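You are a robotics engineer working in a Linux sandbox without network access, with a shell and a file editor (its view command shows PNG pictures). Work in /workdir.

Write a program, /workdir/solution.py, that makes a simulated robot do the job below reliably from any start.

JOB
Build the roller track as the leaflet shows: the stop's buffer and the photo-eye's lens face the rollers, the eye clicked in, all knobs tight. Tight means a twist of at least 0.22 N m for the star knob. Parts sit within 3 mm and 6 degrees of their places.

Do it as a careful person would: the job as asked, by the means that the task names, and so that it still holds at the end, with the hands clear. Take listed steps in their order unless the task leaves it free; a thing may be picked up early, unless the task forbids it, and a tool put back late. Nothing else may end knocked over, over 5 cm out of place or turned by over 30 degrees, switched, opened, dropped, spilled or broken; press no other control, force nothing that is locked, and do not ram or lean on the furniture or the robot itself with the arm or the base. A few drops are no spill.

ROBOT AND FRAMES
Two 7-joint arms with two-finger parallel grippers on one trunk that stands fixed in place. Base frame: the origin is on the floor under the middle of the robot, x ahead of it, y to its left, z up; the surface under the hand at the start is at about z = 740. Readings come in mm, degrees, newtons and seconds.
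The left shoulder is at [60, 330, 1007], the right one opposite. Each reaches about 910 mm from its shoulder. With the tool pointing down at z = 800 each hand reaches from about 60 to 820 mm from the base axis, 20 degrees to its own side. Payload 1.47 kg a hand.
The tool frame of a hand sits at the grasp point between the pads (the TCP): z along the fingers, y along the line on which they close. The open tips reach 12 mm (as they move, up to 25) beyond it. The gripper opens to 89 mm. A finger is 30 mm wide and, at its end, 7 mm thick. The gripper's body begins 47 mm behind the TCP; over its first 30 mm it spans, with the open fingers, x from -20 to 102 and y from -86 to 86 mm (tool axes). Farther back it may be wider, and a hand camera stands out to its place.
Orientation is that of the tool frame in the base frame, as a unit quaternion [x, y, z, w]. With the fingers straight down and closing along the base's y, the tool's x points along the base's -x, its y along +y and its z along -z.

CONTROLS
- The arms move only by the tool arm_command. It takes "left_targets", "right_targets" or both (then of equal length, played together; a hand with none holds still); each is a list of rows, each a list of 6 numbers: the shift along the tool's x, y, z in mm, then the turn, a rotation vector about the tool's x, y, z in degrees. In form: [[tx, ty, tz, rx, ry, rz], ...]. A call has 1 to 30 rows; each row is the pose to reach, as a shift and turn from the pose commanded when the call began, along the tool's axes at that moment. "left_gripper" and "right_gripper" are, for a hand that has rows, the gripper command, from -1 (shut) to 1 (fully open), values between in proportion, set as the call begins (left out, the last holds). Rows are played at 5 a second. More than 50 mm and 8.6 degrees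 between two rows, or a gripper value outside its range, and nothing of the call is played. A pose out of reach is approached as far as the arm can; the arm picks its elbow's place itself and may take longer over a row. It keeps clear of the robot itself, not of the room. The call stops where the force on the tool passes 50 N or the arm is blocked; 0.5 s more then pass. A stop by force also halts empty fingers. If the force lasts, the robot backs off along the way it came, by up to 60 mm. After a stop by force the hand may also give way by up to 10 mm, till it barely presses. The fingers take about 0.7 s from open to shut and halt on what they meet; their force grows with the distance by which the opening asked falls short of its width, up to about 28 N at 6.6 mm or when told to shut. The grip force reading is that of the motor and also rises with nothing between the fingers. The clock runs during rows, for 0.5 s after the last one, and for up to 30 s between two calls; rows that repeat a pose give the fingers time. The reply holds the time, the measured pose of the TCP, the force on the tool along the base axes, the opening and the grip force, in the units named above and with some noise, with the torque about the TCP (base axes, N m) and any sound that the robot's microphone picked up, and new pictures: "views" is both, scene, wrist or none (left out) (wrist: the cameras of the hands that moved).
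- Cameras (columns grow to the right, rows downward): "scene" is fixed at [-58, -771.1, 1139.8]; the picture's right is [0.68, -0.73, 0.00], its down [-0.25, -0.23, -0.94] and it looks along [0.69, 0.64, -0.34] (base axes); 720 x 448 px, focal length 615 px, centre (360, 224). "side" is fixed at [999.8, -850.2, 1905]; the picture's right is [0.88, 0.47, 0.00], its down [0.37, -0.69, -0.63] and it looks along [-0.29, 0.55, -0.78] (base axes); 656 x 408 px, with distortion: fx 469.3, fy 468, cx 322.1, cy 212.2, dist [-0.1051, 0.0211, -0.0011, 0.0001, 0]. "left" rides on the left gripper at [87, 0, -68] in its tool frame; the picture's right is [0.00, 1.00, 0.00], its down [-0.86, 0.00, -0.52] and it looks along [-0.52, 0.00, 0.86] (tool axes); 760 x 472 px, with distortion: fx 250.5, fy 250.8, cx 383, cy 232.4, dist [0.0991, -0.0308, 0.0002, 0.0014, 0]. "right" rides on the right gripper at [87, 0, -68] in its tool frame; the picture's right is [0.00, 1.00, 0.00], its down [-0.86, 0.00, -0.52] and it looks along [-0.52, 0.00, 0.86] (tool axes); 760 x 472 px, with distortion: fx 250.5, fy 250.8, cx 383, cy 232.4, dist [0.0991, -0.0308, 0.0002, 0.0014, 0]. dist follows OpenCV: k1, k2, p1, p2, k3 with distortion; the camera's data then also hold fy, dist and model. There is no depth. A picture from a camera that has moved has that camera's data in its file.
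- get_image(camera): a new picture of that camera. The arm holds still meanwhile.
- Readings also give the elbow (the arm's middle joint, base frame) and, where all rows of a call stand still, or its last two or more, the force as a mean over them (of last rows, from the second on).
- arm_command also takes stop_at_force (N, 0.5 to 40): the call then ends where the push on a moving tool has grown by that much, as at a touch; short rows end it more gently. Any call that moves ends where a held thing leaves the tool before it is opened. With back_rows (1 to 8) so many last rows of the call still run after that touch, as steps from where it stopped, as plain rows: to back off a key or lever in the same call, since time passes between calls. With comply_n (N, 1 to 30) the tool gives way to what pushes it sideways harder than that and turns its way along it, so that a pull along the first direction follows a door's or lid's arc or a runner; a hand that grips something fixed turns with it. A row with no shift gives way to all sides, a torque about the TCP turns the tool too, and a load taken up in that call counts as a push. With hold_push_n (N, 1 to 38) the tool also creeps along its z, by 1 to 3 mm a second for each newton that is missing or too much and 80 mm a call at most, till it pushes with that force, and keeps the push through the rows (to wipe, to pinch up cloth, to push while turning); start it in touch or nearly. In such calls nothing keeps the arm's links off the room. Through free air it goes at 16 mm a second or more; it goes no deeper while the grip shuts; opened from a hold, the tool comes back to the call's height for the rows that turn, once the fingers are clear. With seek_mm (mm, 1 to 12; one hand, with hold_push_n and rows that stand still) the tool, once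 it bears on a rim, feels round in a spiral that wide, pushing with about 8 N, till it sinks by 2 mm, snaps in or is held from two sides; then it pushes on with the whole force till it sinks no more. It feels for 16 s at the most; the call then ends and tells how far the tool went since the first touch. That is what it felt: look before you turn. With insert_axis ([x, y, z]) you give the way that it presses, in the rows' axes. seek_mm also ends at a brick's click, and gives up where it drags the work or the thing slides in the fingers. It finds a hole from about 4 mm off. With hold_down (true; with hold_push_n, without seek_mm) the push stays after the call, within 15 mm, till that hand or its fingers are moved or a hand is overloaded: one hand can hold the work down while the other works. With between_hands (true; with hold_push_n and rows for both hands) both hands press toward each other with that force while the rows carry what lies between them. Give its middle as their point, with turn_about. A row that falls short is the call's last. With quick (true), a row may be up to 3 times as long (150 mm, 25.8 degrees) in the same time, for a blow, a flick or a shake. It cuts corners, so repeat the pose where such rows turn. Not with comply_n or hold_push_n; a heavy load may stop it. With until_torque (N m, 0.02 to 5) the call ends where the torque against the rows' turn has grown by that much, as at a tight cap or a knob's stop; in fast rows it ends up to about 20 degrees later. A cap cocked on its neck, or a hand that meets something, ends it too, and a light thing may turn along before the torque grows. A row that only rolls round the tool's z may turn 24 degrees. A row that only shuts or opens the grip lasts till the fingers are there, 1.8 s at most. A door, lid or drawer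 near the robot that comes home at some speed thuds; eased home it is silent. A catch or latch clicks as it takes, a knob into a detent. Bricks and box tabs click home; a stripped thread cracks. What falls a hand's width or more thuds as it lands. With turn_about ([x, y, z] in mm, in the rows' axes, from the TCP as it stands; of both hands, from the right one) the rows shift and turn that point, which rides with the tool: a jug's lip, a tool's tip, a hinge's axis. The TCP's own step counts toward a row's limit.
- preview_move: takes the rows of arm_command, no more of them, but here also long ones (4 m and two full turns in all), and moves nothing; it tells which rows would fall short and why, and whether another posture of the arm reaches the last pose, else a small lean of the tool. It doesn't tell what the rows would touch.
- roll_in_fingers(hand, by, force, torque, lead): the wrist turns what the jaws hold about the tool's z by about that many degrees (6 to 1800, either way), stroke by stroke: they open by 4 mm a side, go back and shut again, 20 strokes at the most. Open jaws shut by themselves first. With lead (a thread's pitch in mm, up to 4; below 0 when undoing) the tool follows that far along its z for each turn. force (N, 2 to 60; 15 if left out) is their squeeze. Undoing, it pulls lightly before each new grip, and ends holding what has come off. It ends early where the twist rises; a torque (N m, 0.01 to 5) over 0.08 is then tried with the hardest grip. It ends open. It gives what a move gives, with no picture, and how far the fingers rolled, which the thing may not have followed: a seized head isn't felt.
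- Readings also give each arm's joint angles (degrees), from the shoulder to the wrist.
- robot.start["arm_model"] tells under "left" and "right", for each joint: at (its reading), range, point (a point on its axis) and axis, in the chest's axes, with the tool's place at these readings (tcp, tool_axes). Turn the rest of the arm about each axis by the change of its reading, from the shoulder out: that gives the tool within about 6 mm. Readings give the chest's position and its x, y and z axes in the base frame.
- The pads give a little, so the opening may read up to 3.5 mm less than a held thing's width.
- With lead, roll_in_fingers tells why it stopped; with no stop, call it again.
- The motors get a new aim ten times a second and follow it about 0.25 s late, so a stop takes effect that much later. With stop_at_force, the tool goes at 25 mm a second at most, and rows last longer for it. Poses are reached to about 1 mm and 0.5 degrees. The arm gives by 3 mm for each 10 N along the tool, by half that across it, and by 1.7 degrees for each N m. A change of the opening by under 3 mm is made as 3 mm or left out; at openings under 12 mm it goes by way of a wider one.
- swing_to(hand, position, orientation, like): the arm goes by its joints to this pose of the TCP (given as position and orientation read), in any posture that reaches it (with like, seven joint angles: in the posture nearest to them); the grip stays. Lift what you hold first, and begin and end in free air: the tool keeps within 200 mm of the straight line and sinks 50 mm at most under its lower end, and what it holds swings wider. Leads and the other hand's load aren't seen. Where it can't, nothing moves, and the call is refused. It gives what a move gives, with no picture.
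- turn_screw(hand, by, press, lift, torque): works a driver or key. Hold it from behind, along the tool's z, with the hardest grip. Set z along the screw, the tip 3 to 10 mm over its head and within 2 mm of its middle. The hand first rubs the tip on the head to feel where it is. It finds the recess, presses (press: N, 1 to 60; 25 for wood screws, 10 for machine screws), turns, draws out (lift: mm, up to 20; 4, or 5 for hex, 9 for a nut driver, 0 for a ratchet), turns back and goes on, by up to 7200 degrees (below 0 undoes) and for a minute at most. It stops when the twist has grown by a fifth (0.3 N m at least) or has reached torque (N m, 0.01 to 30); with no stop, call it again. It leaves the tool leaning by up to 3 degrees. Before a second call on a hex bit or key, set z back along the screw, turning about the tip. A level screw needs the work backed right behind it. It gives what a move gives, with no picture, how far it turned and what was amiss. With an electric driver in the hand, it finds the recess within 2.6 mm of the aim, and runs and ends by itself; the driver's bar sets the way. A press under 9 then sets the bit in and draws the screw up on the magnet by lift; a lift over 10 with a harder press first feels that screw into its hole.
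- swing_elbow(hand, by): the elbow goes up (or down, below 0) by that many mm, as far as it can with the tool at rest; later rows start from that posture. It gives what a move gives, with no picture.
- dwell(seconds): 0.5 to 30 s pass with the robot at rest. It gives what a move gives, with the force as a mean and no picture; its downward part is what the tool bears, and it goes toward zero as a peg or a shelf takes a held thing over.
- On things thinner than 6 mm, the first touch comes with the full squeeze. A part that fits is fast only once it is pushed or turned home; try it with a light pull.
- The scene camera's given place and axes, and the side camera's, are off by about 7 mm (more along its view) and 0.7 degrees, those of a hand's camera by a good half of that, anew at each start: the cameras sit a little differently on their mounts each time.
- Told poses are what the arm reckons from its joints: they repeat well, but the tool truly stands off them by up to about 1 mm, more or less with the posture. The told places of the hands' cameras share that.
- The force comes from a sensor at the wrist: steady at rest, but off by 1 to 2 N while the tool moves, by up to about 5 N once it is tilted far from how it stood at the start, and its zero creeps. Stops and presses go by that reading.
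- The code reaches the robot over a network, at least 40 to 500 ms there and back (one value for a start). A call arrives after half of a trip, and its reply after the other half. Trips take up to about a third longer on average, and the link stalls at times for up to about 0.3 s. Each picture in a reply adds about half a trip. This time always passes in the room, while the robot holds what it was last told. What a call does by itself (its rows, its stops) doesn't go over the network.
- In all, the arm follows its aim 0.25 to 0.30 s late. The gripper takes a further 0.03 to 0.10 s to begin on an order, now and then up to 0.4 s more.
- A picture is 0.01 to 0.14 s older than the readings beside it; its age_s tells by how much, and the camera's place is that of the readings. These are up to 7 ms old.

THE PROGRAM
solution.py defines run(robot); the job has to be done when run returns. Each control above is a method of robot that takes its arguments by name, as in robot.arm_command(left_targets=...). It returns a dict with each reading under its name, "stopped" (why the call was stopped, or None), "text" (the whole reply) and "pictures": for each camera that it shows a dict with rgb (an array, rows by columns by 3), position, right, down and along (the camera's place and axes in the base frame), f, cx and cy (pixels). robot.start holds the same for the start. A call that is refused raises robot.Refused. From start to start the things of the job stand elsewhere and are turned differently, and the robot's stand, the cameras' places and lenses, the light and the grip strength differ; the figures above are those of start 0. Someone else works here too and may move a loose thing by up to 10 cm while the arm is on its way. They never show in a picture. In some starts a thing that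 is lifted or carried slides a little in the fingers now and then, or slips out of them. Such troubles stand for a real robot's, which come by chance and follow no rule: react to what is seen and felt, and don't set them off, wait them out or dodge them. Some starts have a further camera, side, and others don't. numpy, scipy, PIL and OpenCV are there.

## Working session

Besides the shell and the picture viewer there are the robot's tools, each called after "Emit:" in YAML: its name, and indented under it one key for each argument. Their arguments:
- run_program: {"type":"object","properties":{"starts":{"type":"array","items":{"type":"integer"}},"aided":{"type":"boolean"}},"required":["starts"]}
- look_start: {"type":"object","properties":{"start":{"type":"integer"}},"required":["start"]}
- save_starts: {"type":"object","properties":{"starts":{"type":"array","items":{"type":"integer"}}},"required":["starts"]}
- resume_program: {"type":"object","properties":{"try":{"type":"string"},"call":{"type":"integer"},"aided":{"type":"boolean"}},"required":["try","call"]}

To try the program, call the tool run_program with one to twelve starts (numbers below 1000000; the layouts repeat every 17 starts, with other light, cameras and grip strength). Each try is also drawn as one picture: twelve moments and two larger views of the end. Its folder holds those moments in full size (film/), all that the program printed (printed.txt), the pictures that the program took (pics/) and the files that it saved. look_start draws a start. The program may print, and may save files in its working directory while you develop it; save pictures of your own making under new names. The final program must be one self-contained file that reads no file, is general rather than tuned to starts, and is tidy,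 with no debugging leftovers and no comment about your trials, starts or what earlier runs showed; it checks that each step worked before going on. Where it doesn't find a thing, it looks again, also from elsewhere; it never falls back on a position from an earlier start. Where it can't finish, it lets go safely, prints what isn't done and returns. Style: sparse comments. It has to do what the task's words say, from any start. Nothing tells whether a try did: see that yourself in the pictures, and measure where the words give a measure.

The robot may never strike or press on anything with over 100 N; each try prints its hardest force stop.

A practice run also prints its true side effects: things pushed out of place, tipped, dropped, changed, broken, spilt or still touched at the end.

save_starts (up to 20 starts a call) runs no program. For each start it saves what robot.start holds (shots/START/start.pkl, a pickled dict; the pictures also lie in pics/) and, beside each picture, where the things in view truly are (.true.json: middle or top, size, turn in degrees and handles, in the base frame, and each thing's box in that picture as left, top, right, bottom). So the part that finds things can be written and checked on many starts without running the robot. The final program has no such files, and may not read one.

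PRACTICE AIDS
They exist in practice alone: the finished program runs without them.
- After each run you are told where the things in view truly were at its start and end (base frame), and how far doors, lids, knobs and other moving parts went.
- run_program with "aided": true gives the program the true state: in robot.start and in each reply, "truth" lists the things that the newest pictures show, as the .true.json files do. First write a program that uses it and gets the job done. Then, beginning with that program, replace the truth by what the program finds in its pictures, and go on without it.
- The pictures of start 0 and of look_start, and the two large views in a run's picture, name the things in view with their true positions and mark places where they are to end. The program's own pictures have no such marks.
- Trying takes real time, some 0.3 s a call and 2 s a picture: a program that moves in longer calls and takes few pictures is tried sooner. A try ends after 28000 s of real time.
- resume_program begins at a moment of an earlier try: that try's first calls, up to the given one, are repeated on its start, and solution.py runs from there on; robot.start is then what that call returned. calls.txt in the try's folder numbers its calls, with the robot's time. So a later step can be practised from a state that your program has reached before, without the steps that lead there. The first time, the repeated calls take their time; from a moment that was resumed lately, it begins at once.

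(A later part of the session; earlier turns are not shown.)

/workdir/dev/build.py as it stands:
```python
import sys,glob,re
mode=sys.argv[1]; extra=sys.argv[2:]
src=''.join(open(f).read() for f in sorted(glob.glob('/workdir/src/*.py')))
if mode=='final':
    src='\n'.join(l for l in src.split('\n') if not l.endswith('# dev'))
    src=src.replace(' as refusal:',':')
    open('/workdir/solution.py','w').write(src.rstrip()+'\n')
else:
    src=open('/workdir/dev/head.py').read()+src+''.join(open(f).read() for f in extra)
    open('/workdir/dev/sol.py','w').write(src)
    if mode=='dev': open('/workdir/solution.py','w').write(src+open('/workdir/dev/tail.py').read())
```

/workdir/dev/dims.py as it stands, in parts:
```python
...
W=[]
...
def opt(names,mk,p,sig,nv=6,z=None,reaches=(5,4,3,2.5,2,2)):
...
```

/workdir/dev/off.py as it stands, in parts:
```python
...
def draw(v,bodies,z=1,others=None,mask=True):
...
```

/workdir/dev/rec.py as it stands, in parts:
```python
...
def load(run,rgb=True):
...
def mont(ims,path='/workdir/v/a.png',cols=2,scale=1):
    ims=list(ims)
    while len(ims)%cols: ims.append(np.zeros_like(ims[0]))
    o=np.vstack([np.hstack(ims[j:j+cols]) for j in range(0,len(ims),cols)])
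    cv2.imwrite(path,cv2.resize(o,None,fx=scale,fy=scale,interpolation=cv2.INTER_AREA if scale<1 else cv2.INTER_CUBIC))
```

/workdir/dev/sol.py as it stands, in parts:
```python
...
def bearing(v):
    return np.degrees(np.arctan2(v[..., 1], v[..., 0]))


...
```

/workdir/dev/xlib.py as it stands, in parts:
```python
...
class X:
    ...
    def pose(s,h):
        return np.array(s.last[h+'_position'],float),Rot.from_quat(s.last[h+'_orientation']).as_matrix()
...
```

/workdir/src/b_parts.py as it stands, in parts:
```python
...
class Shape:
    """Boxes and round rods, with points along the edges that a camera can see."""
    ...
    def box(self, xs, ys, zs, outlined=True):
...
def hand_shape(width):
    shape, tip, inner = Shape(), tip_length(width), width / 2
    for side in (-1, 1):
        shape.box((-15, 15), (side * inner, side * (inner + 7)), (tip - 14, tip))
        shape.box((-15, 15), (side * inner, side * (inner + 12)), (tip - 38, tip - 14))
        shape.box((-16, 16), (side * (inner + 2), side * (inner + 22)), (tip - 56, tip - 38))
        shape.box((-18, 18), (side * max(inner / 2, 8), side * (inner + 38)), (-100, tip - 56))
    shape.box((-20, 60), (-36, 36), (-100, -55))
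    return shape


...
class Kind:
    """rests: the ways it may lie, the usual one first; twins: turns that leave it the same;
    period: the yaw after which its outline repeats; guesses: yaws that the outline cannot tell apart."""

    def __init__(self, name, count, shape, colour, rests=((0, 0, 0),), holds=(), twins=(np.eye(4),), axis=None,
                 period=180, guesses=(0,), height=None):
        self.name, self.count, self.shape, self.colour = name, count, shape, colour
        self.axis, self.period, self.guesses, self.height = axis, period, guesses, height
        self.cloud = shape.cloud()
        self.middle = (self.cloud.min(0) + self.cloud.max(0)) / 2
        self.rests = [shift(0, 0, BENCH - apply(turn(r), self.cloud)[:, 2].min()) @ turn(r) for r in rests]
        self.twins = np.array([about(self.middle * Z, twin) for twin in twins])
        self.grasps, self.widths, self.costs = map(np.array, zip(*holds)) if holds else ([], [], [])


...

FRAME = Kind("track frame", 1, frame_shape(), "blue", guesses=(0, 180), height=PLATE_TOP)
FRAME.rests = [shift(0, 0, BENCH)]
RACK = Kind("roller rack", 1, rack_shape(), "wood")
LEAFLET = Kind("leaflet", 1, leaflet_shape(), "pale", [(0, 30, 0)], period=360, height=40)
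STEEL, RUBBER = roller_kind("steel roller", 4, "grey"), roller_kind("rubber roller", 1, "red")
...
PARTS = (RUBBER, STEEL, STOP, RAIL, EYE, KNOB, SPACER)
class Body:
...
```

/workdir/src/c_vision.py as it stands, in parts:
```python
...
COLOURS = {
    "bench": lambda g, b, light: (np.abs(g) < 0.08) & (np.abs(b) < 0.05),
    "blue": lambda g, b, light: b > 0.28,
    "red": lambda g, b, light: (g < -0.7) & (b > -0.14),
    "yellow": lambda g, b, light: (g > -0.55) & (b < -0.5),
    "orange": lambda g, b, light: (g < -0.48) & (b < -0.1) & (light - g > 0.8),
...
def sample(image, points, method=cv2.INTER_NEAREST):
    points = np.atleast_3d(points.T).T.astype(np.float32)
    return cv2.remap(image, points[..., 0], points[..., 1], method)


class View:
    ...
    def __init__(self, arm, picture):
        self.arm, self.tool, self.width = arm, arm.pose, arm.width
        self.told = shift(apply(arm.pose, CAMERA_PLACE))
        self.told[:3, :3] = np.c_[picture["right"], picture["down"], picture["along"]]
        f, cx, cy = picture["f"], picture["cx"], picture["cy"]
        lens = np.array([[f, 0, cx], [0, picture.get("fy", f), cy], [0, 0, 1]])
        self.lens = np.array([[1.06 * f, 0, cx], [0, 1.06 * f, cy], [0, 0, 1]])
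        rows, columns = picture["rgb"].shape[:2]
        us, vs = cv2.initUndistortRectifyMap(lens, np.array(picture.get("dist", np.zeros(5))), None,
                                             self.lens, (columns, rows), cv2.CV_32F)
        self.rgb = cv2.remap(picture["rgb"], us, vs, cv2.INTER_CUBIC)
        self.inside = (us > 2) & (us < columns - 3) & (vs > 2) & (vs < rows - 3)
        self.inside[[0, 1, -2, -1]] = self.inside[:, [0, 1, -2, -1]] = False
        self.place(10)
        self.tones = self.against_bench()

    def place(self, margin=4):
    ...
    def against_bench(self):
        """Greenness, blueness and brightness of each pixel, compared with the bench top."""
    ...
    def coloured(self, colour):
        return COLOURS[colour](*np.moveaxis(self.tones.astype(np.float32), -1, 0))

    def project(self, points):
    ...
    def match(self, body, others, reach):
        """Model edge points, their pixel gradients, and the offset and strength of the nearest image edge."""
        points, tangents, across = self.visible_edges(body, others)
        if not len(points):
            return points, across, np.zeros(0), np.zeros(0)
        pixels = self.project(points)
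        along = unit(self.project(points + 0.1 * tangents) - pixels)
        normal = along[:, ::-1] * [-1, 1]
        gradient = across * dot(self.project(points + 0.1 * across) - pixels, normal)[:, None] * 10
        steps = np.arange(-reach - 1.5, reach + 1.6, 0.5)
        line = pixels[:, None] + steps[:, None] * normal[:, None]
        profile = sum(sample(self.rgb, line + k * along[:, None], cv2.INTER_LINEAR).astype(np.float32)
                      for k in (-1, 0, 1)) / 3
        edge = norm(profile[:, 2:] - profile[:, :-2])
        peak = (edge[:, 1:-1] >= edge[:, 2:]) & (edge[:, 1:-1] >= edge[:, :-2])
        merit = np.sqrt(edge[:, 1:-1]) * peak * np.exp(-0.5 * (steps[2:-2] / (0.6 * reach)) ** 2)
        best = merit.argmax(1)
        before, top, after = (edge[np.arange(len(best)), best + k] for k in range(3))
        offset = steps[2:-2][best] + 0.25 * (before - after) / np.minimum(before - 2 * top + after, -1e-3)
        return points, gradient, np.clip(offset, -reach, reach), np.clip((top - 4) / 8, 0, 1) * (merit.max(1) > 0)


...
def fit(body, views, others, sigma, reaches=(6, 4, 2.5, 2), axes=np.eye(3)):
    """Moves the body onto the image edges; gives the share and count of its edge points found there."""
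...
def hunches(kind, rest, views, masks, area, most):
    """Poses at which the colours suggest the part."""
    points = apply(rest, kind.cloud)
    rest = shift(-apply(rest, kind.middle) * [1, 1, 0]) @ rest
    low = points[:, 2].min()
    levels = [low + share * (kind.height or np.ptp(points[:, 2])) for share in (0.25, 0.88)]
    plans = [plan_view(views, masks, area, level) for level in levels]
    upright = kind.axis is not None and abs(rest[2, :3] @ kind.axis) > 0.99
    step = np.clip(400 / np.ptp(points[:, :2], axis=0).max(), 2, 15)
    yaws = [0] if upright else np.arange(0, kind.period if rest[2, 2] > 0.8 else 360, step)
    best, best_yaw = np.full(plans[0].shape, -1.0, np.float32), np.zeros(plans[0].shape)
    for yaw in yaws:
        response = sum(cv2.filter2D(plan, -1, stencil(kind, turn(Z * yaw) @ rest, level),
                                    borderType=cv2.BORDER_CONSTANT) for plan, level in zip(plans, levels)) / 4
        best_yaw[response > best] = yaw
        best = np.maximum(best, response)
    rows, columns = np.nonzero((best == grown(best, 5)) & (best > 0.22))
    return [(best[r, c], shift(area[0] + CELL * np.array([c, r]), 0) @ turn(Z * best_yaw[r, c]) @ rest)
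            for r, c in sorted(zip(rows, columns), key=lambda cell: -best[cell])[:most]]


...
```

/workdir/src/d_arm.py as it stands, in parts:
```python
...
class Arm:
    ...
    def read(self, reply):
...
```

View /workdir/v/a.png

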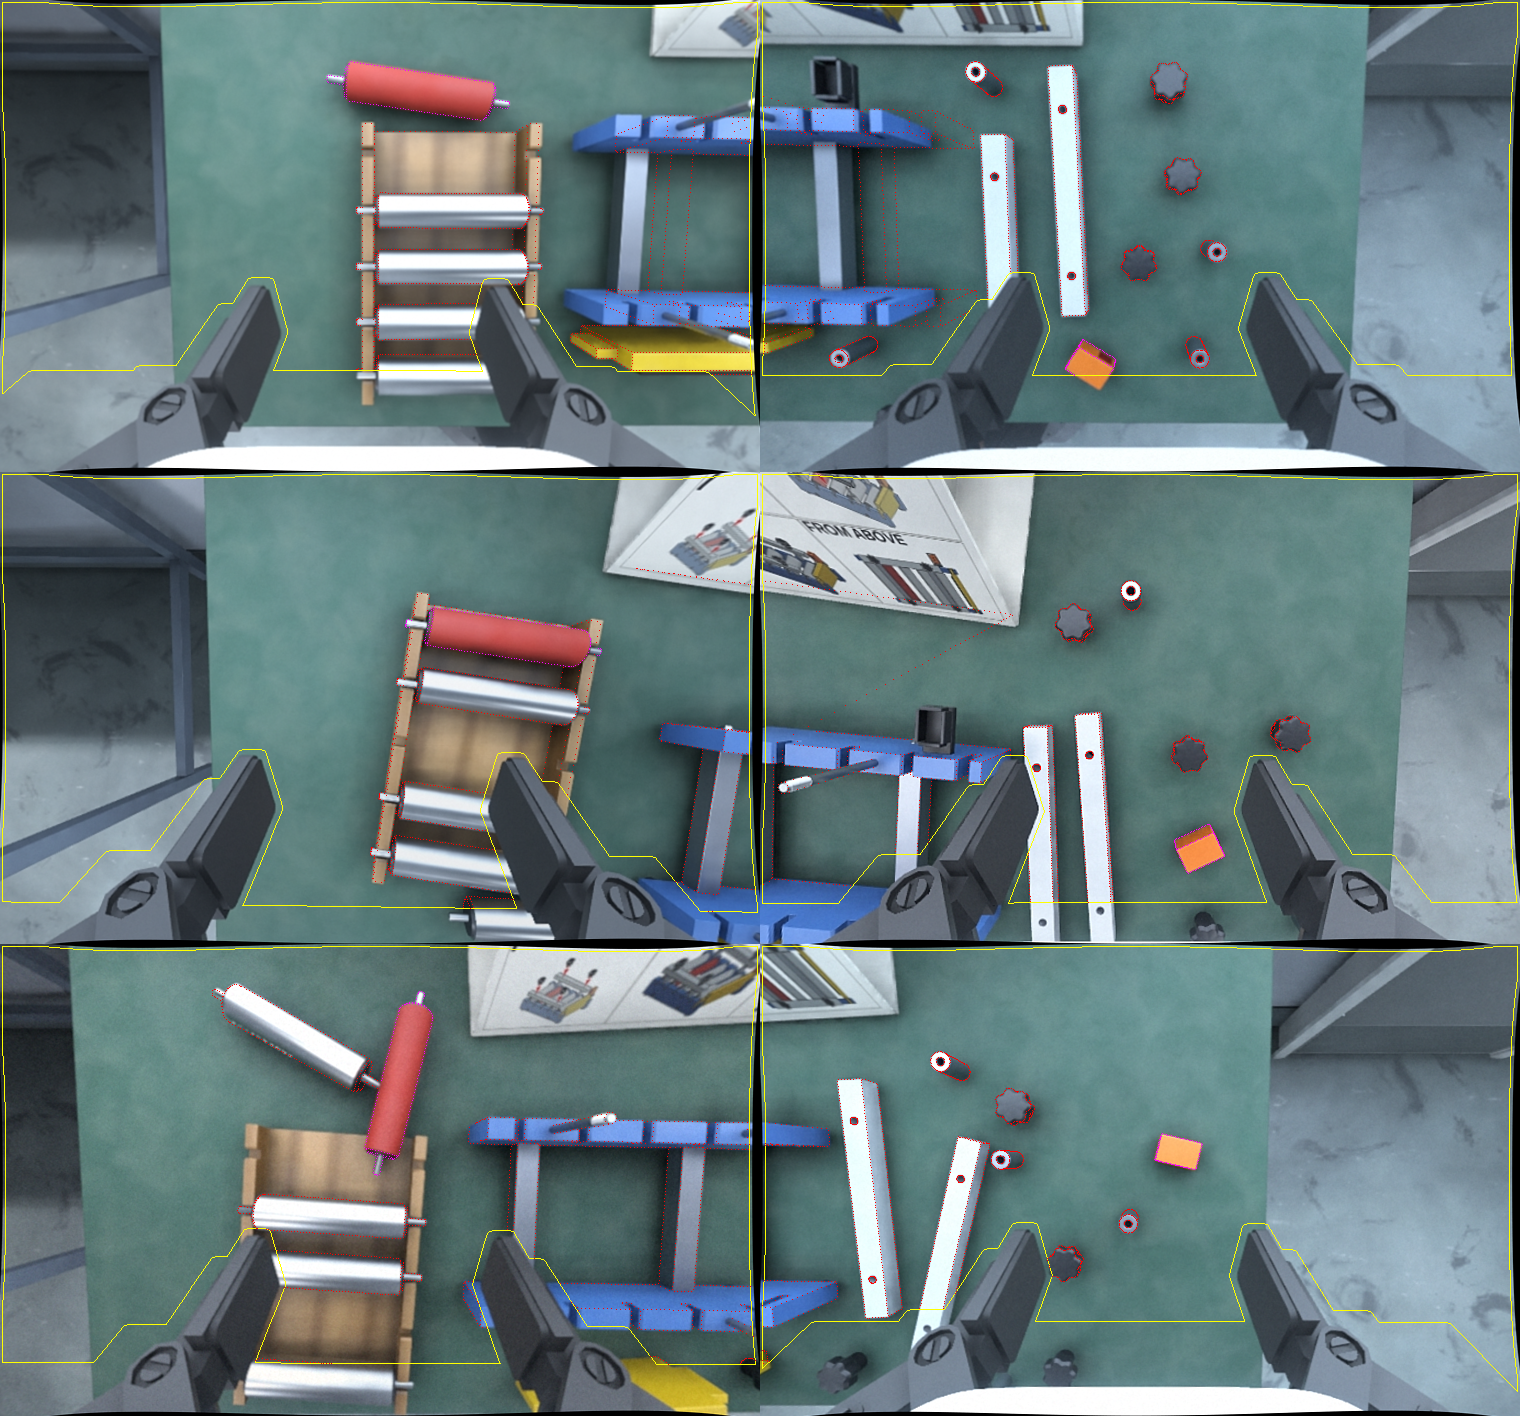

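```bash
cd /workdir; python3 - <<'E'
s=open('src/b_parts.py').read()
s=s.replace("(-36, 36), (-100, -55))","(-36, 36), (-100, -59))").replace("190","210")
s=s.replace("period: the yaw after which its outline repeats; guesses: yaws that the outline cannot tell apart.","yaws: the range in which to look for it; guesses: yaws that its colours cannot tell apart.")
s=s.replace("period=180,","yaws=(0, 180),").replace("self.axis, self.period, self.guesses, self.height = axis, period, guesses, height","self.axis, self.yaws, self.guesses, self.height = axis, yaws, guesses, height").replace("period=360, height=40","yaws=(-40, 40), height=25")
s=s.replace('''"blue", guesses=(0, 180), height''','''"blue", yaws=(-180, 0), guesses=(0, 180), height''')
open('src/b_parts.py','w').write(s)
s=open('src/c_vision.py').read()
s=s.replace("np.arange(0, kind.period if rest[2, 2] > 0.8 else 360, step)","np.arange(*(kind.yaws if rest[2, 2] > 0.8 else (0, 360)), step)")
s=s.replace('''        self.tones = self.against_bench()
''','''        self.tones, self.masks = self.against_bench(), {}
''')
s=s.replace('''        return COLOURS[colour](*np.moveaxis(self.tones.astype(np.float32), -1, 0))
''','''        if colour not in self.masks:
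            self.masks[colour] = COLOURS[colour](*np.moveaxis(self.tones.astype(np.float32), -1, 0)).astype(np.uint8)
        return self.masks[colour]
''')
s=s.replace('''        best = merit.argmax(1)
''','''        if reach > 4:
            own = sample(self.coloured(body.kind.colour), line).astype(np.float32)
            merit *= 0.4 + np.abs(cv2.Sobel(cv2.blur(own, (5, 1)), -1, 1, 0, ksize=1))[:, 2:-2] * 2.5
        best = merit.argmax(1)
''')
open('src/c_vision.py','w').write(s)
E
python3 dev/build.py lib; cd dev; cat > t.py <<'E'
import dims
from dims import *
KN={k.name:k for k in (FRAME,RACK,LEAFLET)+PARTS}; dims.KN=KN
D2=pickle.load(open('det.pkl','rb'))
for (V,B),run in zip(W,sorted(glob.glob('/workdir/runs/006*'))):
    f=B[0]; B[:]=[Body(KN[n],P) for n,P,_ in D2[run][1] if n!='leaflet']; B[0].pose=f.pose
    m=[np.where(v.coloured('pale'),1,-1).astype(np.float32)*v.open for v in V]
    h,P=hunches(LEAFLET,LEAFLET.rests[0],V,m,(f.pose[:2,3]+[150,-200],f.pose[:2,3]+[420,200]),1)[0]
    b=Body(LEAFLET,P); s=fit(b,V,B,[6,6,1,.1,4,5],(14,10,6,4,3)); B.append(b); print(round(h,2),s,P[:3,3],b.pose[:3,3],b.pose[:3,3]-f.pose[:3,3],np.degrees(np.arccos(b.pose[2,2])).round(1),bearing(b.pose[:,0]).round())
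def rack(L,l,a,b,h,t):
    s=Shape(6.); s.box((-l,l),(-a,a),(0,t))
    for k in(-1,1): s.box((-L,L),(k*a,k*b),(0,h))
    return s
opt(['roller rack'],rack,dict(L=150.,l=149.,a=80.,b=92.,h=34.,t=8.),[5,5,.01,.01,.01,3],z=740,reaches=(8,6,4,3,2.5,2))
ims=[]
for i in(0,1,7): V,B=W[i]; ims+=[draw(V[1],B[-1:]+B[1:2],others=B),draw(V[14],B[-1:])]
mont(ims)
E
sed -i "s/^def K(name,shape,mid): .*/def K(name,shape,mid): return type('K',(),dict(name=name,shape=shape,middle=np.array(mid,float),colour='grey'))/" prep.py; python3 t.py
```

```text
0.32 (np.float64(0.8825778077952389), 673) [742.06  23.62 741.  ] [742.01  13.16 745.33] [203.13 -63.81   5.36] 30.5 -2.0
0.33 (np.float64(0.9065885049865542), 835) [688.66 -90.34 741.  ] [ 692.53 -109.19  745.47] [207.19 -53.14   5.57] 29.8 5.0
0.26 (np.float64(0.7505468749837835), 574) [ 858.92 -102.51  741.  ] [860.2  -91.99 745.69] [ 189.42 -102.48    5.78] 32.9 -0.0
0.31 (np.float64(0.8103238364711989), 615) [775.74 -53.8  741.  ] [774.4  -50.61 746.21] [250.53  20.75   6.23] 30.9 -8.0
0.33 (np.float64(0.9182855129880758), 663) [828.87  94.02 741.  ] [830.49  87.57 746.  ] [213.8 -44.1   6.1] 30.1 3.0
0.25 (np.float64(0.7022582820223316), 608) [870.9  148.55 741.  ] [871.22 148.47 746.54] [230.49  39.57   6.56] 34.1 -1.0
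0.3 (np.float64(0.8855491748059761), 621) [821.91 134.67 741.  ] [824.33 141.68 746.32] [232.6   25.66   6.37] 30.3 -1.0
0.31 (np.float64(0.7147600179533801), 796) [716.16 -28.91 741.  ] [719.94 -37.12 745.23] [227.85 -58.11   5.4 ] 29.6 16.0
['roller rack'] {'L': 149.98, 'l': 149.95, 'a': 81.17, 'b': 93.13, 'h': 36.03, 't': 6.24} score 0.79 0.83 z [740. 740.]
```

View /workdir/v/a.png

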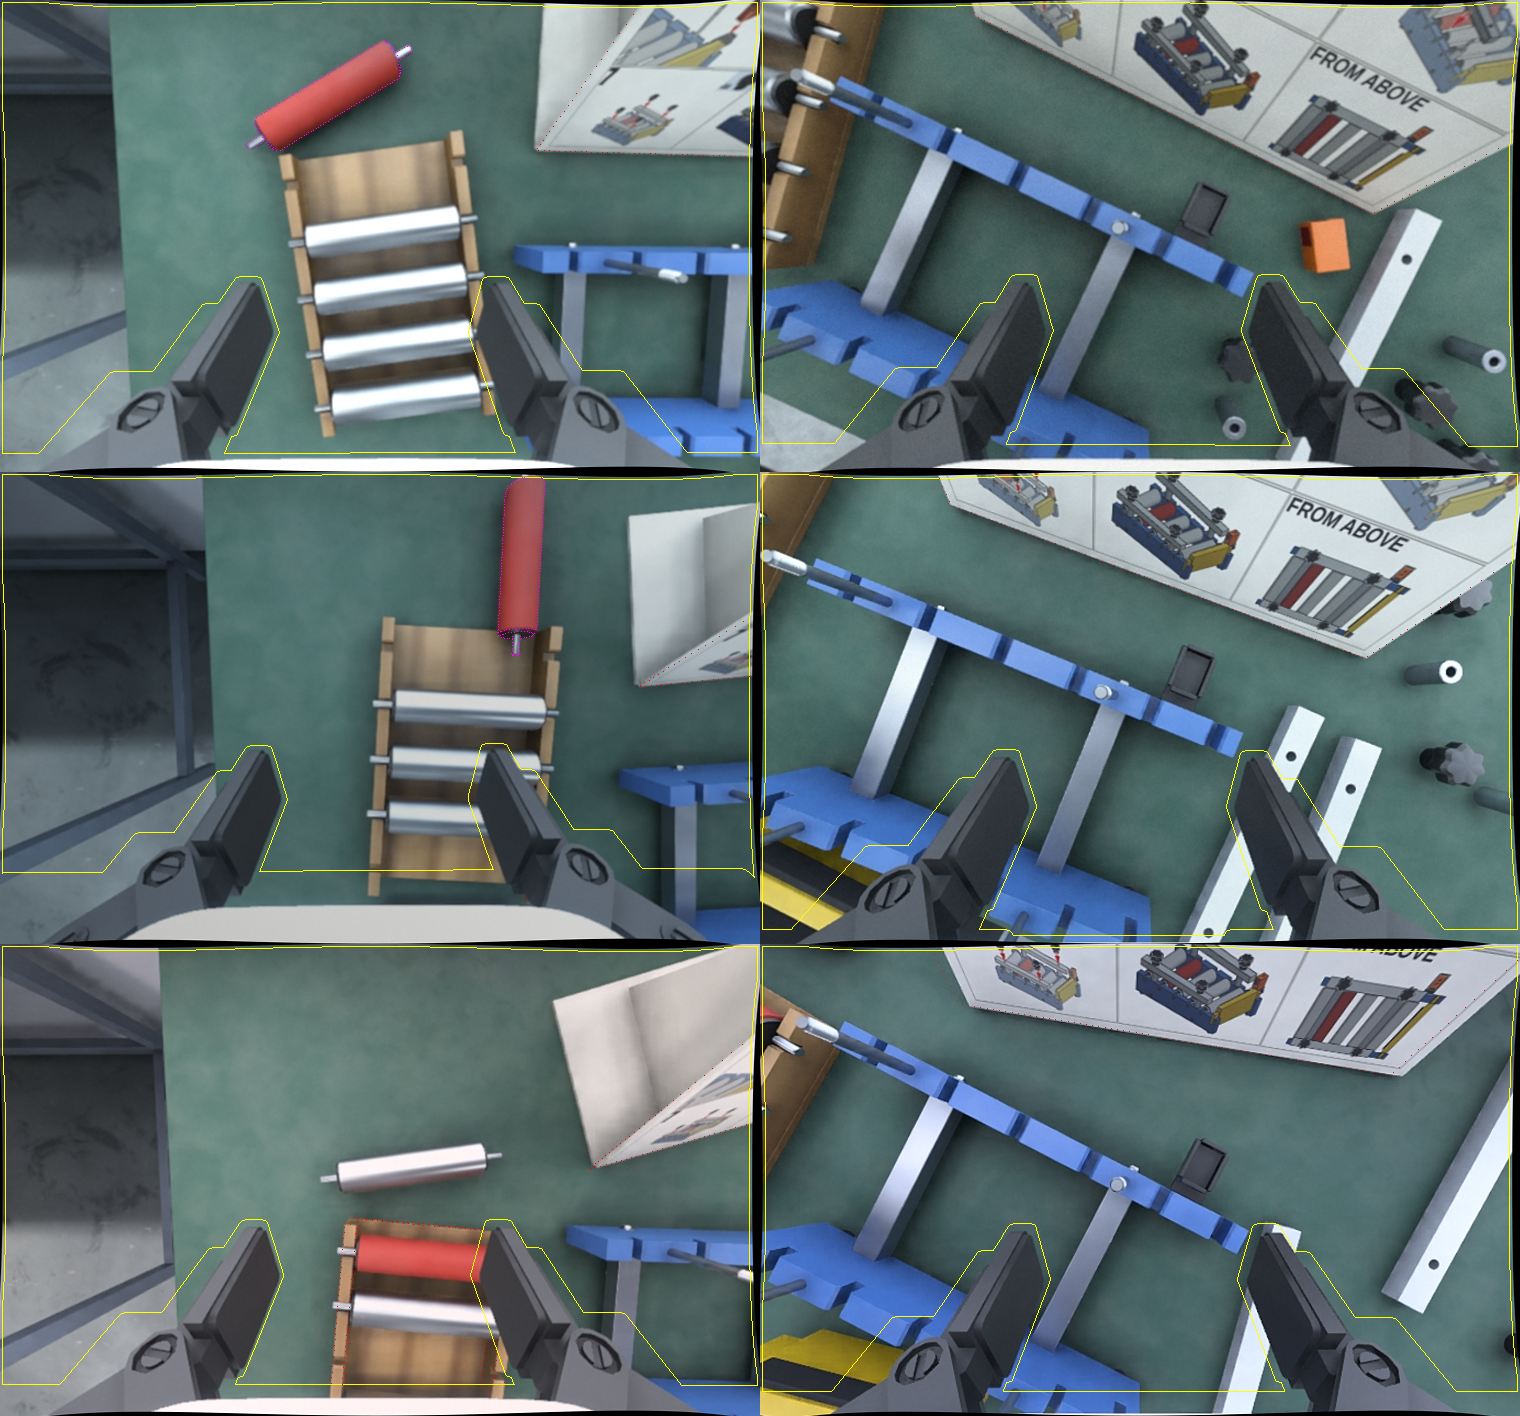

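```bash
cd /workdir && ls -la . src dev runs && wc -l src/*.py && cat src/a_geometry.py src/b_parts.py
```

```text
.:
total 48
drwxr-xr-x  9 agent agent  4096 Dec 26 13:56 .
drwxr-xr-x 22 root  root   4096 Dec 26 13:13 ..
drwxr-xr-x  2 agent agent  4096 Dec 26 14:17 dev
drwxr-xr-x  2 agent agent  4096 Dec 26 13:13 pics
drwxr-xr-x 19 agent agent  4096 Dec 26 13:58 runs
drwxr-xr-x 19 agent agent  4096 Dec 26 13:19 shots
-rw-r--r--  1 agent agent 10806 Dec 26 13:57 solution.py
drwxr-xr-x  2 agent agent  4096 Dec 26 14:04 src
drwxr-xr-x  3 agent agent  4096 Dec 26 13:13 start0
drwxr-xr-x  2 agent agent  4096 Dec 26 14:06 v

dev:
total 204
drwxr-xr-x 2 agent agent  4096 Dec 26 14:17 .
drwxr-xr-x 9 agent agent  4096 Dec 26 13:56 ..
-rw-r--r-- 1 agent agent   925 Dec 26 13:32 D1.pkl
-rw-r--r-- 1 agent agent  2334 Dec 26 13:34 D2.pkl
-rw-r--r-- 1 agent agent   565 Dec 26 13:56 build.py
-rw-r--r-- 1 agent agent  2008 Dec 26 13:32 cal1.py
-rw-r--r-- 1 agent agent  4053 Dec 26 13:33 cal2.py
-rw-r--r-- 1 agent agent  6033 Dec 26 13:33 calib.py
-rw-r--r-- 1 agent agent 27841 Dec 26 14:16 det.pkl
-rw-r--r-- 1 agent agent  5126 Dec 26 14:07 dims.py
-rw-r--r-- 1 agent agent  1131 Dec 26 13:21 e1.py
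-rw-r--r-- 1 agent agent  2653 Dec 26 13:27 e2.py
-rw-r--r-- 1 agent agent  1729 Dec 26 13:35 e3.py
-rw-r--r-- 1 agent agent  1205 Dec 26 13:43 e4.py
-rw-r--r-- 1 agent agent  1542 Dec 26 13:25 geo.py
-rw-r--r-- 1 agent agent   218 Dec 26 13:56 head.py
-rw-r--r-- 1 agent agent  1408 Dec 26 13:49 lay.py
-rw-r--r-- 1 agent agent   503 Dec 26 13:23 mont.py
-rw-r--r-- 1 agent agent  1210 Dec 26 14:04 off.py
-rw-r--r-- 1 agent agent   450 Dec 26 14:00 pics.py
-rw-r--r-- 1 agent agent 32721 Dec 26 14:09 prep.pkl
-rw-r--r-- 1 agent agent  2160 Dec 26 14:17 prep.py
-rw-r--r-- 1 agent agent   982 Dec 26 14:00 rec.py
-rw-r--r-- 1 agent agent 36352 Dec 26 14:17 sol.py
-rw-r--r-- 1 agent agent  1037 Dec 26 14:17 t.py
-rw-r--r-- 1 agent agent  1180 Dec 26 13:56 tail.py
-rw-r--r-- 1 agent agent   925 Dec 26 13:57 x1.py
-rw-r--r-- 1 agent agent  2378 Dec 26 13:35 xlib.py

runs:
total 76
drwxr-xr-x 19 agent agent 4096 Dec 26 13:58 .
drwxr-xr-x  9 agent agent 4096 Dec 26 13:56 ..
drwxr-xr-x  4 agent agent 4096 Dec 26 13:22 002_start0
drwxr-xr-x  4 agent agent 4096 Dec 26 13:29 003_start0
drwxr-xr-x  4 agent agent 4096 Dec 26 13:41 004_start0
drwxr-xr-x  4 agent agent 4096 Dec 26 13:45 005_start18
drwxr-xr-x  4 agent agent 4096 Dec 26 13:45 005_start19
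drwxr-xr-x  4 agent agent 4096 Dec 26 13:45 005_start20
drwxr-xr-x  4 agent agent 4096 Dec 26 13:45 005_start21
drwxr-xr-x  4 agent agent 4096 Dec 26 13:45 005_start24
drwxr-xr-x  4 agent agent 4096 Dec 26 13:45 005_start30
drwxr-xr-x  4 agent agent 4096 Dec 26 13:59 006_start34
drwxr-xr-x  4 agent agent 4096 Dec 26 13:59 006_start36
drwxr-xr-x  4 agent agent 4096 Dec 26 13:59 006_start37
drwxr-xr-x  4 agent agent 4096 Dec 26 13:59 006_start44
drwxr-xr-x  4 agent agent 4096 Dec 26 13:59 006_start47
drwxr-xr-x  4 agent agent 4096 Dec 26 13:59 006_start48
drwxr-xr-x  4 agent agent 4096 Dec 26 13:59 006_start49
drwxr-xr-x  4 agent agent 4096 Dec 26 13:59 006_start50

src:
total 48
drwxr-xr-x 2 agent agent  4096 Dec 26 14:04 .
drwxr-xr-x 9 agent agent  4096 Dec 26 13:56 ..
-rw-r--r-- 1 agent agent  2046 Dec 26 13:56 a_geometry.py
-rw-r--r-- 1 agent agent 11740 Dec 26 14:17 b_parts.py
-rw-r--r-- 1 agent agent 15864 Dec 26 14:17 c_vision.py
-rw-r--r-- 1 agent agent  6484 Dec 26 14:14 d_arm.py
   93 src/a_geometry.py
  265 src/b_parts.py
  302 src/c_vision.py
  126 src/d_arm.py
  786 total
"""Builds the roller track with two arms, guided by the hand cameras and the wrist forces.

Lengths are in mm, angles in degrees, and poses are 4 x 4 matrices in the base frame.
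"""
from itertools import product

import cv2
import numpy as np
from scipy.spatial.transform import Rotation

BENCH = 740.0
X, Y, Z = np.eye(3)
DOWN = np.diag([-1.0, 1.0, -1.0, 1.0])


class Setback(Exception):
    """A step did not work and may be tried again."""


# ---------------------------------------------------------------- poses

def shift(*offset):
    pose = np.eye(4)
    pose[:3, 3] = np.hstack(offset)
    return pose


def turn(rotvec):
    pose = np.eye(4)
    pose[:3, :3] = Rotation.from_rotvec(rotvec, degrees=True).as_matrix()
    return pose


def rotvec_of(pose):
    return Rotation.from_matrix(pose[:3, :3]).as_rotvec(degrees=True)


def about(point, motion):
    return shift(point) @ motion @ shift(-np.asarray(point))


def inv(pose):
    return np.linalg.inv(pose)


def apply(pose, points):
    return points @ pose[:3, :3].T + pose[:3, 3]


def norm(v):
    return np.linalg.norm(v, axis=-1)


def unit(v):
    return v / np.maximum(norm(v), 1e-9)[..., None]


def dot(a, b):
    return np.sum(a * b, axis=-1)


def wrap(angle):
    return (angle + 180) % 360 - 180


def bearing(v):
    return np.degrees(np.arctan2(v[..., 1], v[..., 0]))


def angle_about(axis, a, b):
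    return np.degrees(np.arctan2(dot(np.cross(a, b), axis), dot(a, b)))


def tilt_between(a, b):
    """The smallest rotation vector that takes direction a to direction b."""
    axis = unit(np.cross(a, b))
    return axis * angle_about(axis, a, b)


def lean_and_yaw(tool):
    lean = tilt_between(-Z, tool[:3, 2])
    return lean, bearing((turn(-lean) @ tool @ DOWN)[:3, 0])


def tool_pose(position, yaw, lean=0.0):
    """The camera looks along yaw and rises as the tool leans."""
    return shift(position) @ turn(Z * yaw) @ turn(Y * lean) @ DOWN


def blend(a, b, share):
    return shift((b - a)[:3, 3] * share) @ a @ turn(rotvec_of(inv(a) @ b) * share)


# ---------------------------------------------------------------- shapes

def spread(a, b, step):
    count = max(1, int(norm(b - a) / step))
    return a + np.outer((np.arange(count) + 0.5) / count, b - a), np.tile(unit(b - a), (count, 1))


def circle(centre, axis, radius, count):
    angle = np.arange(count)[:, None] * 2 * np.pi / count
    a, b = np.roll(axis, 1), np.roll(axis, 2)
    return centre + radius * (np.cos(angle) * a + np.sin(angle) * b), np.cos(angle) * b - np.sin(angle) * a


class Shape:
    """Boxes and round rods, with points along the edges that a camera can see."""

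    def __init__(self, step=3.0):
        self.step = step
        self.boxes, self.rods, self.solids, self.edges = [], [], [], []

    def line(self, a, b):
        self.edges.append(spread(np.array(a, float), np.array(b, float), self.step))

    def ring(self, centre, axis, radius):
        self.edges.append(circle(np.array(centre), axis, radius, max(10, int(6.3 * radius / self.step))))

    def box(self, xs, ys, zs, outlined=True):
        corners = np.array(list(product(xs, ys, zs)), float)
        self.boxes.append((corners.min(0), corners.max(0)))
        sides = [(a, b) for a, b in product(corners, corners) if np.sum(a != b) == 1 and np.sum(b - a) > 0]
        self.solids.append(np.vstack([corners] + [spread(a, b, 15)[0] for a, b in sides]))
        if outlined:
            for a, b in sides:
                self.line(a, b)

    def rod(self, centre, axis, radius, span, rims=(0, 1), outlined=True):
        ends = [np.array(centre) + axis * t for t in span]
        self.rods.append((ends, axis, radius, outlined))
        self.solids.append(np.vstack([circle(end, axis, radius, 16)[0] for end in ends]))
        for i in rims:
            self.ring(ends[i], axis, radius)

    def cloud(self):
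        return np.vstack(self.solids)

    def outline(self, eye):
        edges = list(self.edges)
        for (a, b), axis, radius, outlined in self.rods:
            toward = (eye - a) * (1 - axis)
            if outlined and norm(toward) > 1.05 * radius:
                share = radius / norm(toward)
                for side in (-1, 1):
                    rim = radius * (share * unit(toward) + side * np.sqrt(1 - share ** 2) * np.cross(axis, unit(toward)))
                    edges.append(spread(a + rim, b + rim, self.step))
        return np.vstack([e[0] for e in edges]), np.vstack([e[1] for e in edges])

    def hides(self, points, eye, margin):
        """Which points the shape, grown by the margin, hides from the eye."""
        ray = eye - points
        ray[np.abs(ray) < 1e-6] = 1e-6
        hidden = np.zeros(len(points), bool)
        for low, high in self.boxes:
            a, b = (low - margin - points) / ray, (high + margin - points) / ray
            hidden |= np.maximum(np.minimum(a, b).max(1), 0) < np.maximum(a, b).min(1)
        for (low, high), axis, radius, _ in self.rods:
            start, way = (points - low) * (1 - axis), ray * (1 - axis)
            middle = -dot(start, way) / dot(way, way)
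            half = np.sqrt(np.maximum(middle ** 2 - (dot(start, start) - (radius + margin) ** 2) / dot(way, way), 0))
            a, b = ((low - points) @ axis - margin) / (ray @ axis), ((high - points) @ axis + margin) / (ray @ axis)
            hidden |= (np.maximum(np.maximum(middle - half, np.minimum(a, b)), 0)
                       < np.minimum(middle + half, np.maximum(a, b)))
        return hidden


def tip_length(width):
    """How far the fingertips reach beyond the tool's centre."""
    return np.sqrt(55 ** 2 - (width / 2 - 8.9) ** 2) - 31.0


def hand_shape(width):
    shape, tip, inner = Shape(), tip_length(width), width / 2
    for side in (-1, 1):
        shape.box((-15, 15), (side * inner, side * (inner + 7)), (tip - 14, tip))
        shape.box((-15, 15), (side * inner, side * (inner + 12)), (tip - 38, tip - 14))
        shape.box((-16, 16), (side * (inner + 2), side * (inner + 22)), (tip - 56, tip - 38))
        shape.box((-18, 18), (side * max(inner / 2, 8), side * (inner + 38)), (-100, tip - 56))
    shape.box((-20, 60), (-36, 36), (-100, -59))
    return shape


# Along the track x runs toward the stop and y toward the photo-eye; z is up from the bench.
SLOTS, STOP_SLOT = (-140.0, -80.0, -20.0, 40.0, 100.0), 152.0
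STUDS = ((-110.0, 90.0), (70.0, 90.0), (-110.0, -90.0), (70.0, -90.0))
PLATE_TOP, STUD_TOP = 61.8, 125.0
SOCKET, SOCKET_FLOOR, SOCKET_TOP = (118.0, 126.8), 50.5, 60.5


def frame_shape():
    shape = Shape(4.0)
    notches = [(x, 4.4, 12.1) for x in SLOTS] + [(STOP_SLOT, 5.4, 23.0)]
    for side in (-1, 1):
        ys, left = (side * 80.1, side * 100.2), -170.0
        profile = [(left, 6.8), (left, PLATE_TOP)]
        for x, half, depth in notches:
            shape.box((left, x - half), ys, (6.8, PLATE_TOP), False)
            shape.box((x - half - 1, x + half + 1), ys, (6.8, PLATE_TOP - depth), False)
            profile += [(x - half, PLATE_TOP), (x - half, PLATE_TOP - depth),
                        (x + half, PLATE_TOP - depth), (x + half, PLATE_TOP)]
            left = x + half
        shape.box((left, 170), ys, (6.8, PLATE_TOP), False)
        profile += [(170, PLATE_TOP), (170, 6.8)]
        for (x, z), (next_x, next_z) in zip(profile, profile[1:] + profile[:1]):
            shape.line((x, ys[0], z), (x, ys[1], z))
            for y in ys:
                shape.line((x, y, z), (next_x, y, next_z))
    for x, y in STUDS:
        shape.rod((x, y, 0), Z, 3.6, (PLATE_TOP, 112), ())
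        shape.rod((x, y, 0), Z, 4.0, (112, STUD_TOP), (1,))
    for x, _ in STUDS[:2]:
        shape.box((x - 12, x + 12), (-80, 80), (8, 22.7))
    x, y = SOCKET
    shape.box((x - 14, x + 14), (100, y + 19), (40, SOCKET_TOP), False)
    return shape


def roller_shape():
    shape = Shape()
    shape.rod((0, 0, 0), Y, 18.5, (-75.4, 75.4))
    shape.rod((0, 0, 0), Y, 15.6, (-78.2, 78.2), (0, 1), False)
    shape.rod((0, 0, 0), Y, 3.5, (-99, 99))
    return shape


def stop_shape():
    shape = Shape()
    shape.box((-9, 9), (-78.5, 78.5), (0, 66))
    shape.box((-14.8, -9), (-67.5, 67.5), (46.5, 63.8))
    for side in (-1, 1):
        shape.box((-5, 5), (side * 78.5, side * 100), (13.2, 50.2))
    return shape


def eye_shape():
    shape = Shape(2.0)
    shape.box((-10, 10), (-15, 15), (0, 46))
    return shape


def spacer_shape():
    shape = Shape(1.5)
    shape.rod((0, 0, 0), Z, 10.0, (-16, 16))
    for z in (-16, 16):
        shape.ring((0, 0, z), Z, 4.2)
    return shape


def rail_shape():
    shape = Shape()
    shape.box((-135, 135), (-13, 13), (-9, 9))
    for x, z in product((-90, 90), (-9, 9)):
        shape.edges.append(circle(np.array([x, 0, z]), Z, 4.25, 24))
    return shape


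def knob_shape():
    shape = Shape(1.5)
    shape.rod((0, 0, 0), Z, 10.5, (0, 17.5), (0,))
    shape.rod((0, 0, 0), Z, 15.5, (17.5, 27.5), (), False)
    angle = np.arange(70) * 2 * np.pi / 70
    radius = 17.7 + 1.6 * np.cos(7 * angle)
    rim = np.c_[radius * np.cos(angle), radius * np.sin(angle), 0 * angle]
    for z in (17.5, 27.5):
        shape.edges.append((rim + Z * z, unit(np.roll(rim, -1, 0) - np.roll(rim, 1, 0))))
    for x, y, _ in rim[::10] * 0.78:
        shape.rod((x, y, 0), Z, 3.9, (17.5, 27.5), (), False)
    return shape


def rack_shape():
    shape = Shape(6.0)
    shape.box((-150, 150), (-92, 92), (0, 8))
    for side in (-1, 1):
        shape.box((-150, 150), (side * 80, side * 92), (8, 34))
    return shape


def leaflet_shape():
    shape = Shape(6.0)
    for z in range(0, 300, 30):
        shape.box((0, 2), (-210, 210), (z, z + 30), False)
    shape.line((0, -210, 0), (0, 210, 0))
    for y in (-210, 210):
        shape.line((0, y, 0), (0, y, 300))
    return shape


# ---------------------------------------------------------------- parts

PAD_SPOTS = ((0, 8, 0.0), (0, 4, 0.8), (8, 5, 1.5), (-8, 5, 1.5))


def grasps(point, yaw, width, best_lean=0, most_lean=45, cost=0.0):
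    """Tool poses in a part's frame: from above it, leaning about the line on which the fingers close."""
    return [(tool_pose(point, yaw + half, lean) @ shift(x, 0, depth - tip_length(width)), width,
             cost + extra + ((lean - best_lean) / 28) ** 2 + max(-lean, 0) / 30)
            for half, lean, (x, depth, extra) in product((0, 180), (0, 8, 15, 22, 30, 37, 45, 52, 60, -15, -30, -45),
                                                         PAD_SPOTS) if abs(lean) <= most_lean]


class Kind:
    """rests: the ways it may lie, the usual one first; twins: turns that leave it the same;
    yaws: the range in which to look for it; guesses: yaws that its colours cannot tell apart."""

    def __init__(self, name, count, shape, colour, rests=((0, 0, 0),), holds=(), twins=(np.eye(4),), axis=None,
                 yaws=(0, 180), guesses=(0,), height=None):
        self.name, self.count, self.shape, self.colour = name, count, shape, colour
        self.axis, self.yaws, self.guesses, self.height = axis, yaws, guesses, height
        self.cloud = shape.cloud()
        self.middle = (self.cloud.min(0) + self.cloud.max(0)) / 2
        self.rests = [shift(0, 0, BENCH - apply(turn(r), self.cloud)[:, 2].min()) @ turn(r) for r in rests]
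        self.twins = np.array([about(self.middle * Z, twin) for twin in twins])
        self.grasps, self.widths, self.costs = map(np.array, zip(*holds)) if holds else ([], [], [])


def spins(axis, step, flips=(0,)):
    return [turn(X * flip) @ turn(axis * angle) for flip in flips for angle in range(0, 360, step)]


def roller_kind(name, count, colour):
    holds = [g for y in (0, -20, 20) for g in grasps((0, y, 2), 90, 37, 10, cost=abs(y) / 8)]
    kind = Kind(name, count, roller_shape(), colour, holds=holds, twins=spins(Y, 10), axis=Y)
    kind.rests.append(shift(0, 0, 11.5) @ kind.rests[0])
    return kind


FRAME = Kind("track frame", 1, frame_shape(), "blue", yaws=(-180, 0), guesses=(0, 180), height=PLATE_TOP)
FRAME.rests = [shift(0, 0, BENCH)]
RACK = Kind("roller rack", 1, rack_shape(), "wood")
LEAFLET = Kind("leaflet", 1, leaflet_shape(), "pale", [(0, 30, 0)], yaws=(-40, 40), height=25)
STEEL, RUBBER = roller_kind("steel roller", 4, "grey"), roller_kind("rubber roller", 1, "red")
STOP = Kind("end stop", 1, stop_shape(), "yellow", [(0, 0, 0), (0, 90, 0), (0, -96, 0)], guesses=(0, 180),
            holds=[g for y in (0, -25, 25) for g in grasps((-2.9, y, 55), 90, 23.8, 10, cost=abs(y) / 10)])
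EYE = Kind("photo-eye", 1, eye_shape(), "orange", [(0, 90, 0), (0, 0, 0), (90, 0, 0)],
           holds=grasps((0, 0, 36), 90, 20, 15) + grasps((0, 0, 36), 0, 30, 15, 60)
           + [g for x in (-4, 4) for g in grasps((x, 0, 35), 0, 30, 15, 60, 0.5)]
           + [(about((0, 0, 23), turn(Y * a)) @ pose, width, cost) for a in (-90, 90)
              for pose, width, cost in grasps((0, 0, 27), 0, 30) + grasps((0, 0, 27), 90, 46)])
SPACER = Kind("spacer", 4, spacer_shape(), "grey", [(0, 0, 0), (90, 0, 0)], axis=Z, twins=spins(Z, 15, (0, 180)),
              holds=[g for g in grasps((0, 0, 8), 0, 20, 22, 60) if g[0][1, 1] > 0])
RAIL = Kind("guide rail", 2, rail_shape(), "pale", [(0, 0, 0), (90, 0, 0)], twins=spins(Z, 180, (0, 180)),
            holds=[g for x in (0, -20, 20) for g in grasps((x, 0, 2.5), 0, 26, 5, cost=abs(x) / 8) if g[0][1, 1] > 0])
KNOB = Kind("star knob", 4, knob_shape(), "dark", [(0, 0, 0), (180, 0, 0), (63, 0, 0)], axis=Z, twins=spins(Z, 15),
            guesses=(0, 17, 34), holds=[g for g in grasps((0, 0, 22), 0, 37.3, 10, 60) if g[0][1, 1] > 0])
PARTS = (RUBBER, STEEL, STOP, RAIL, EYE, KNOB, SPACER)


class Body:
    def __init__(self, kind, pose):
        self.kind, self.pose = kind, pose
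        self.seat = None

    def middle(self):
        return apply(self.pose, self.kind.middle)
```

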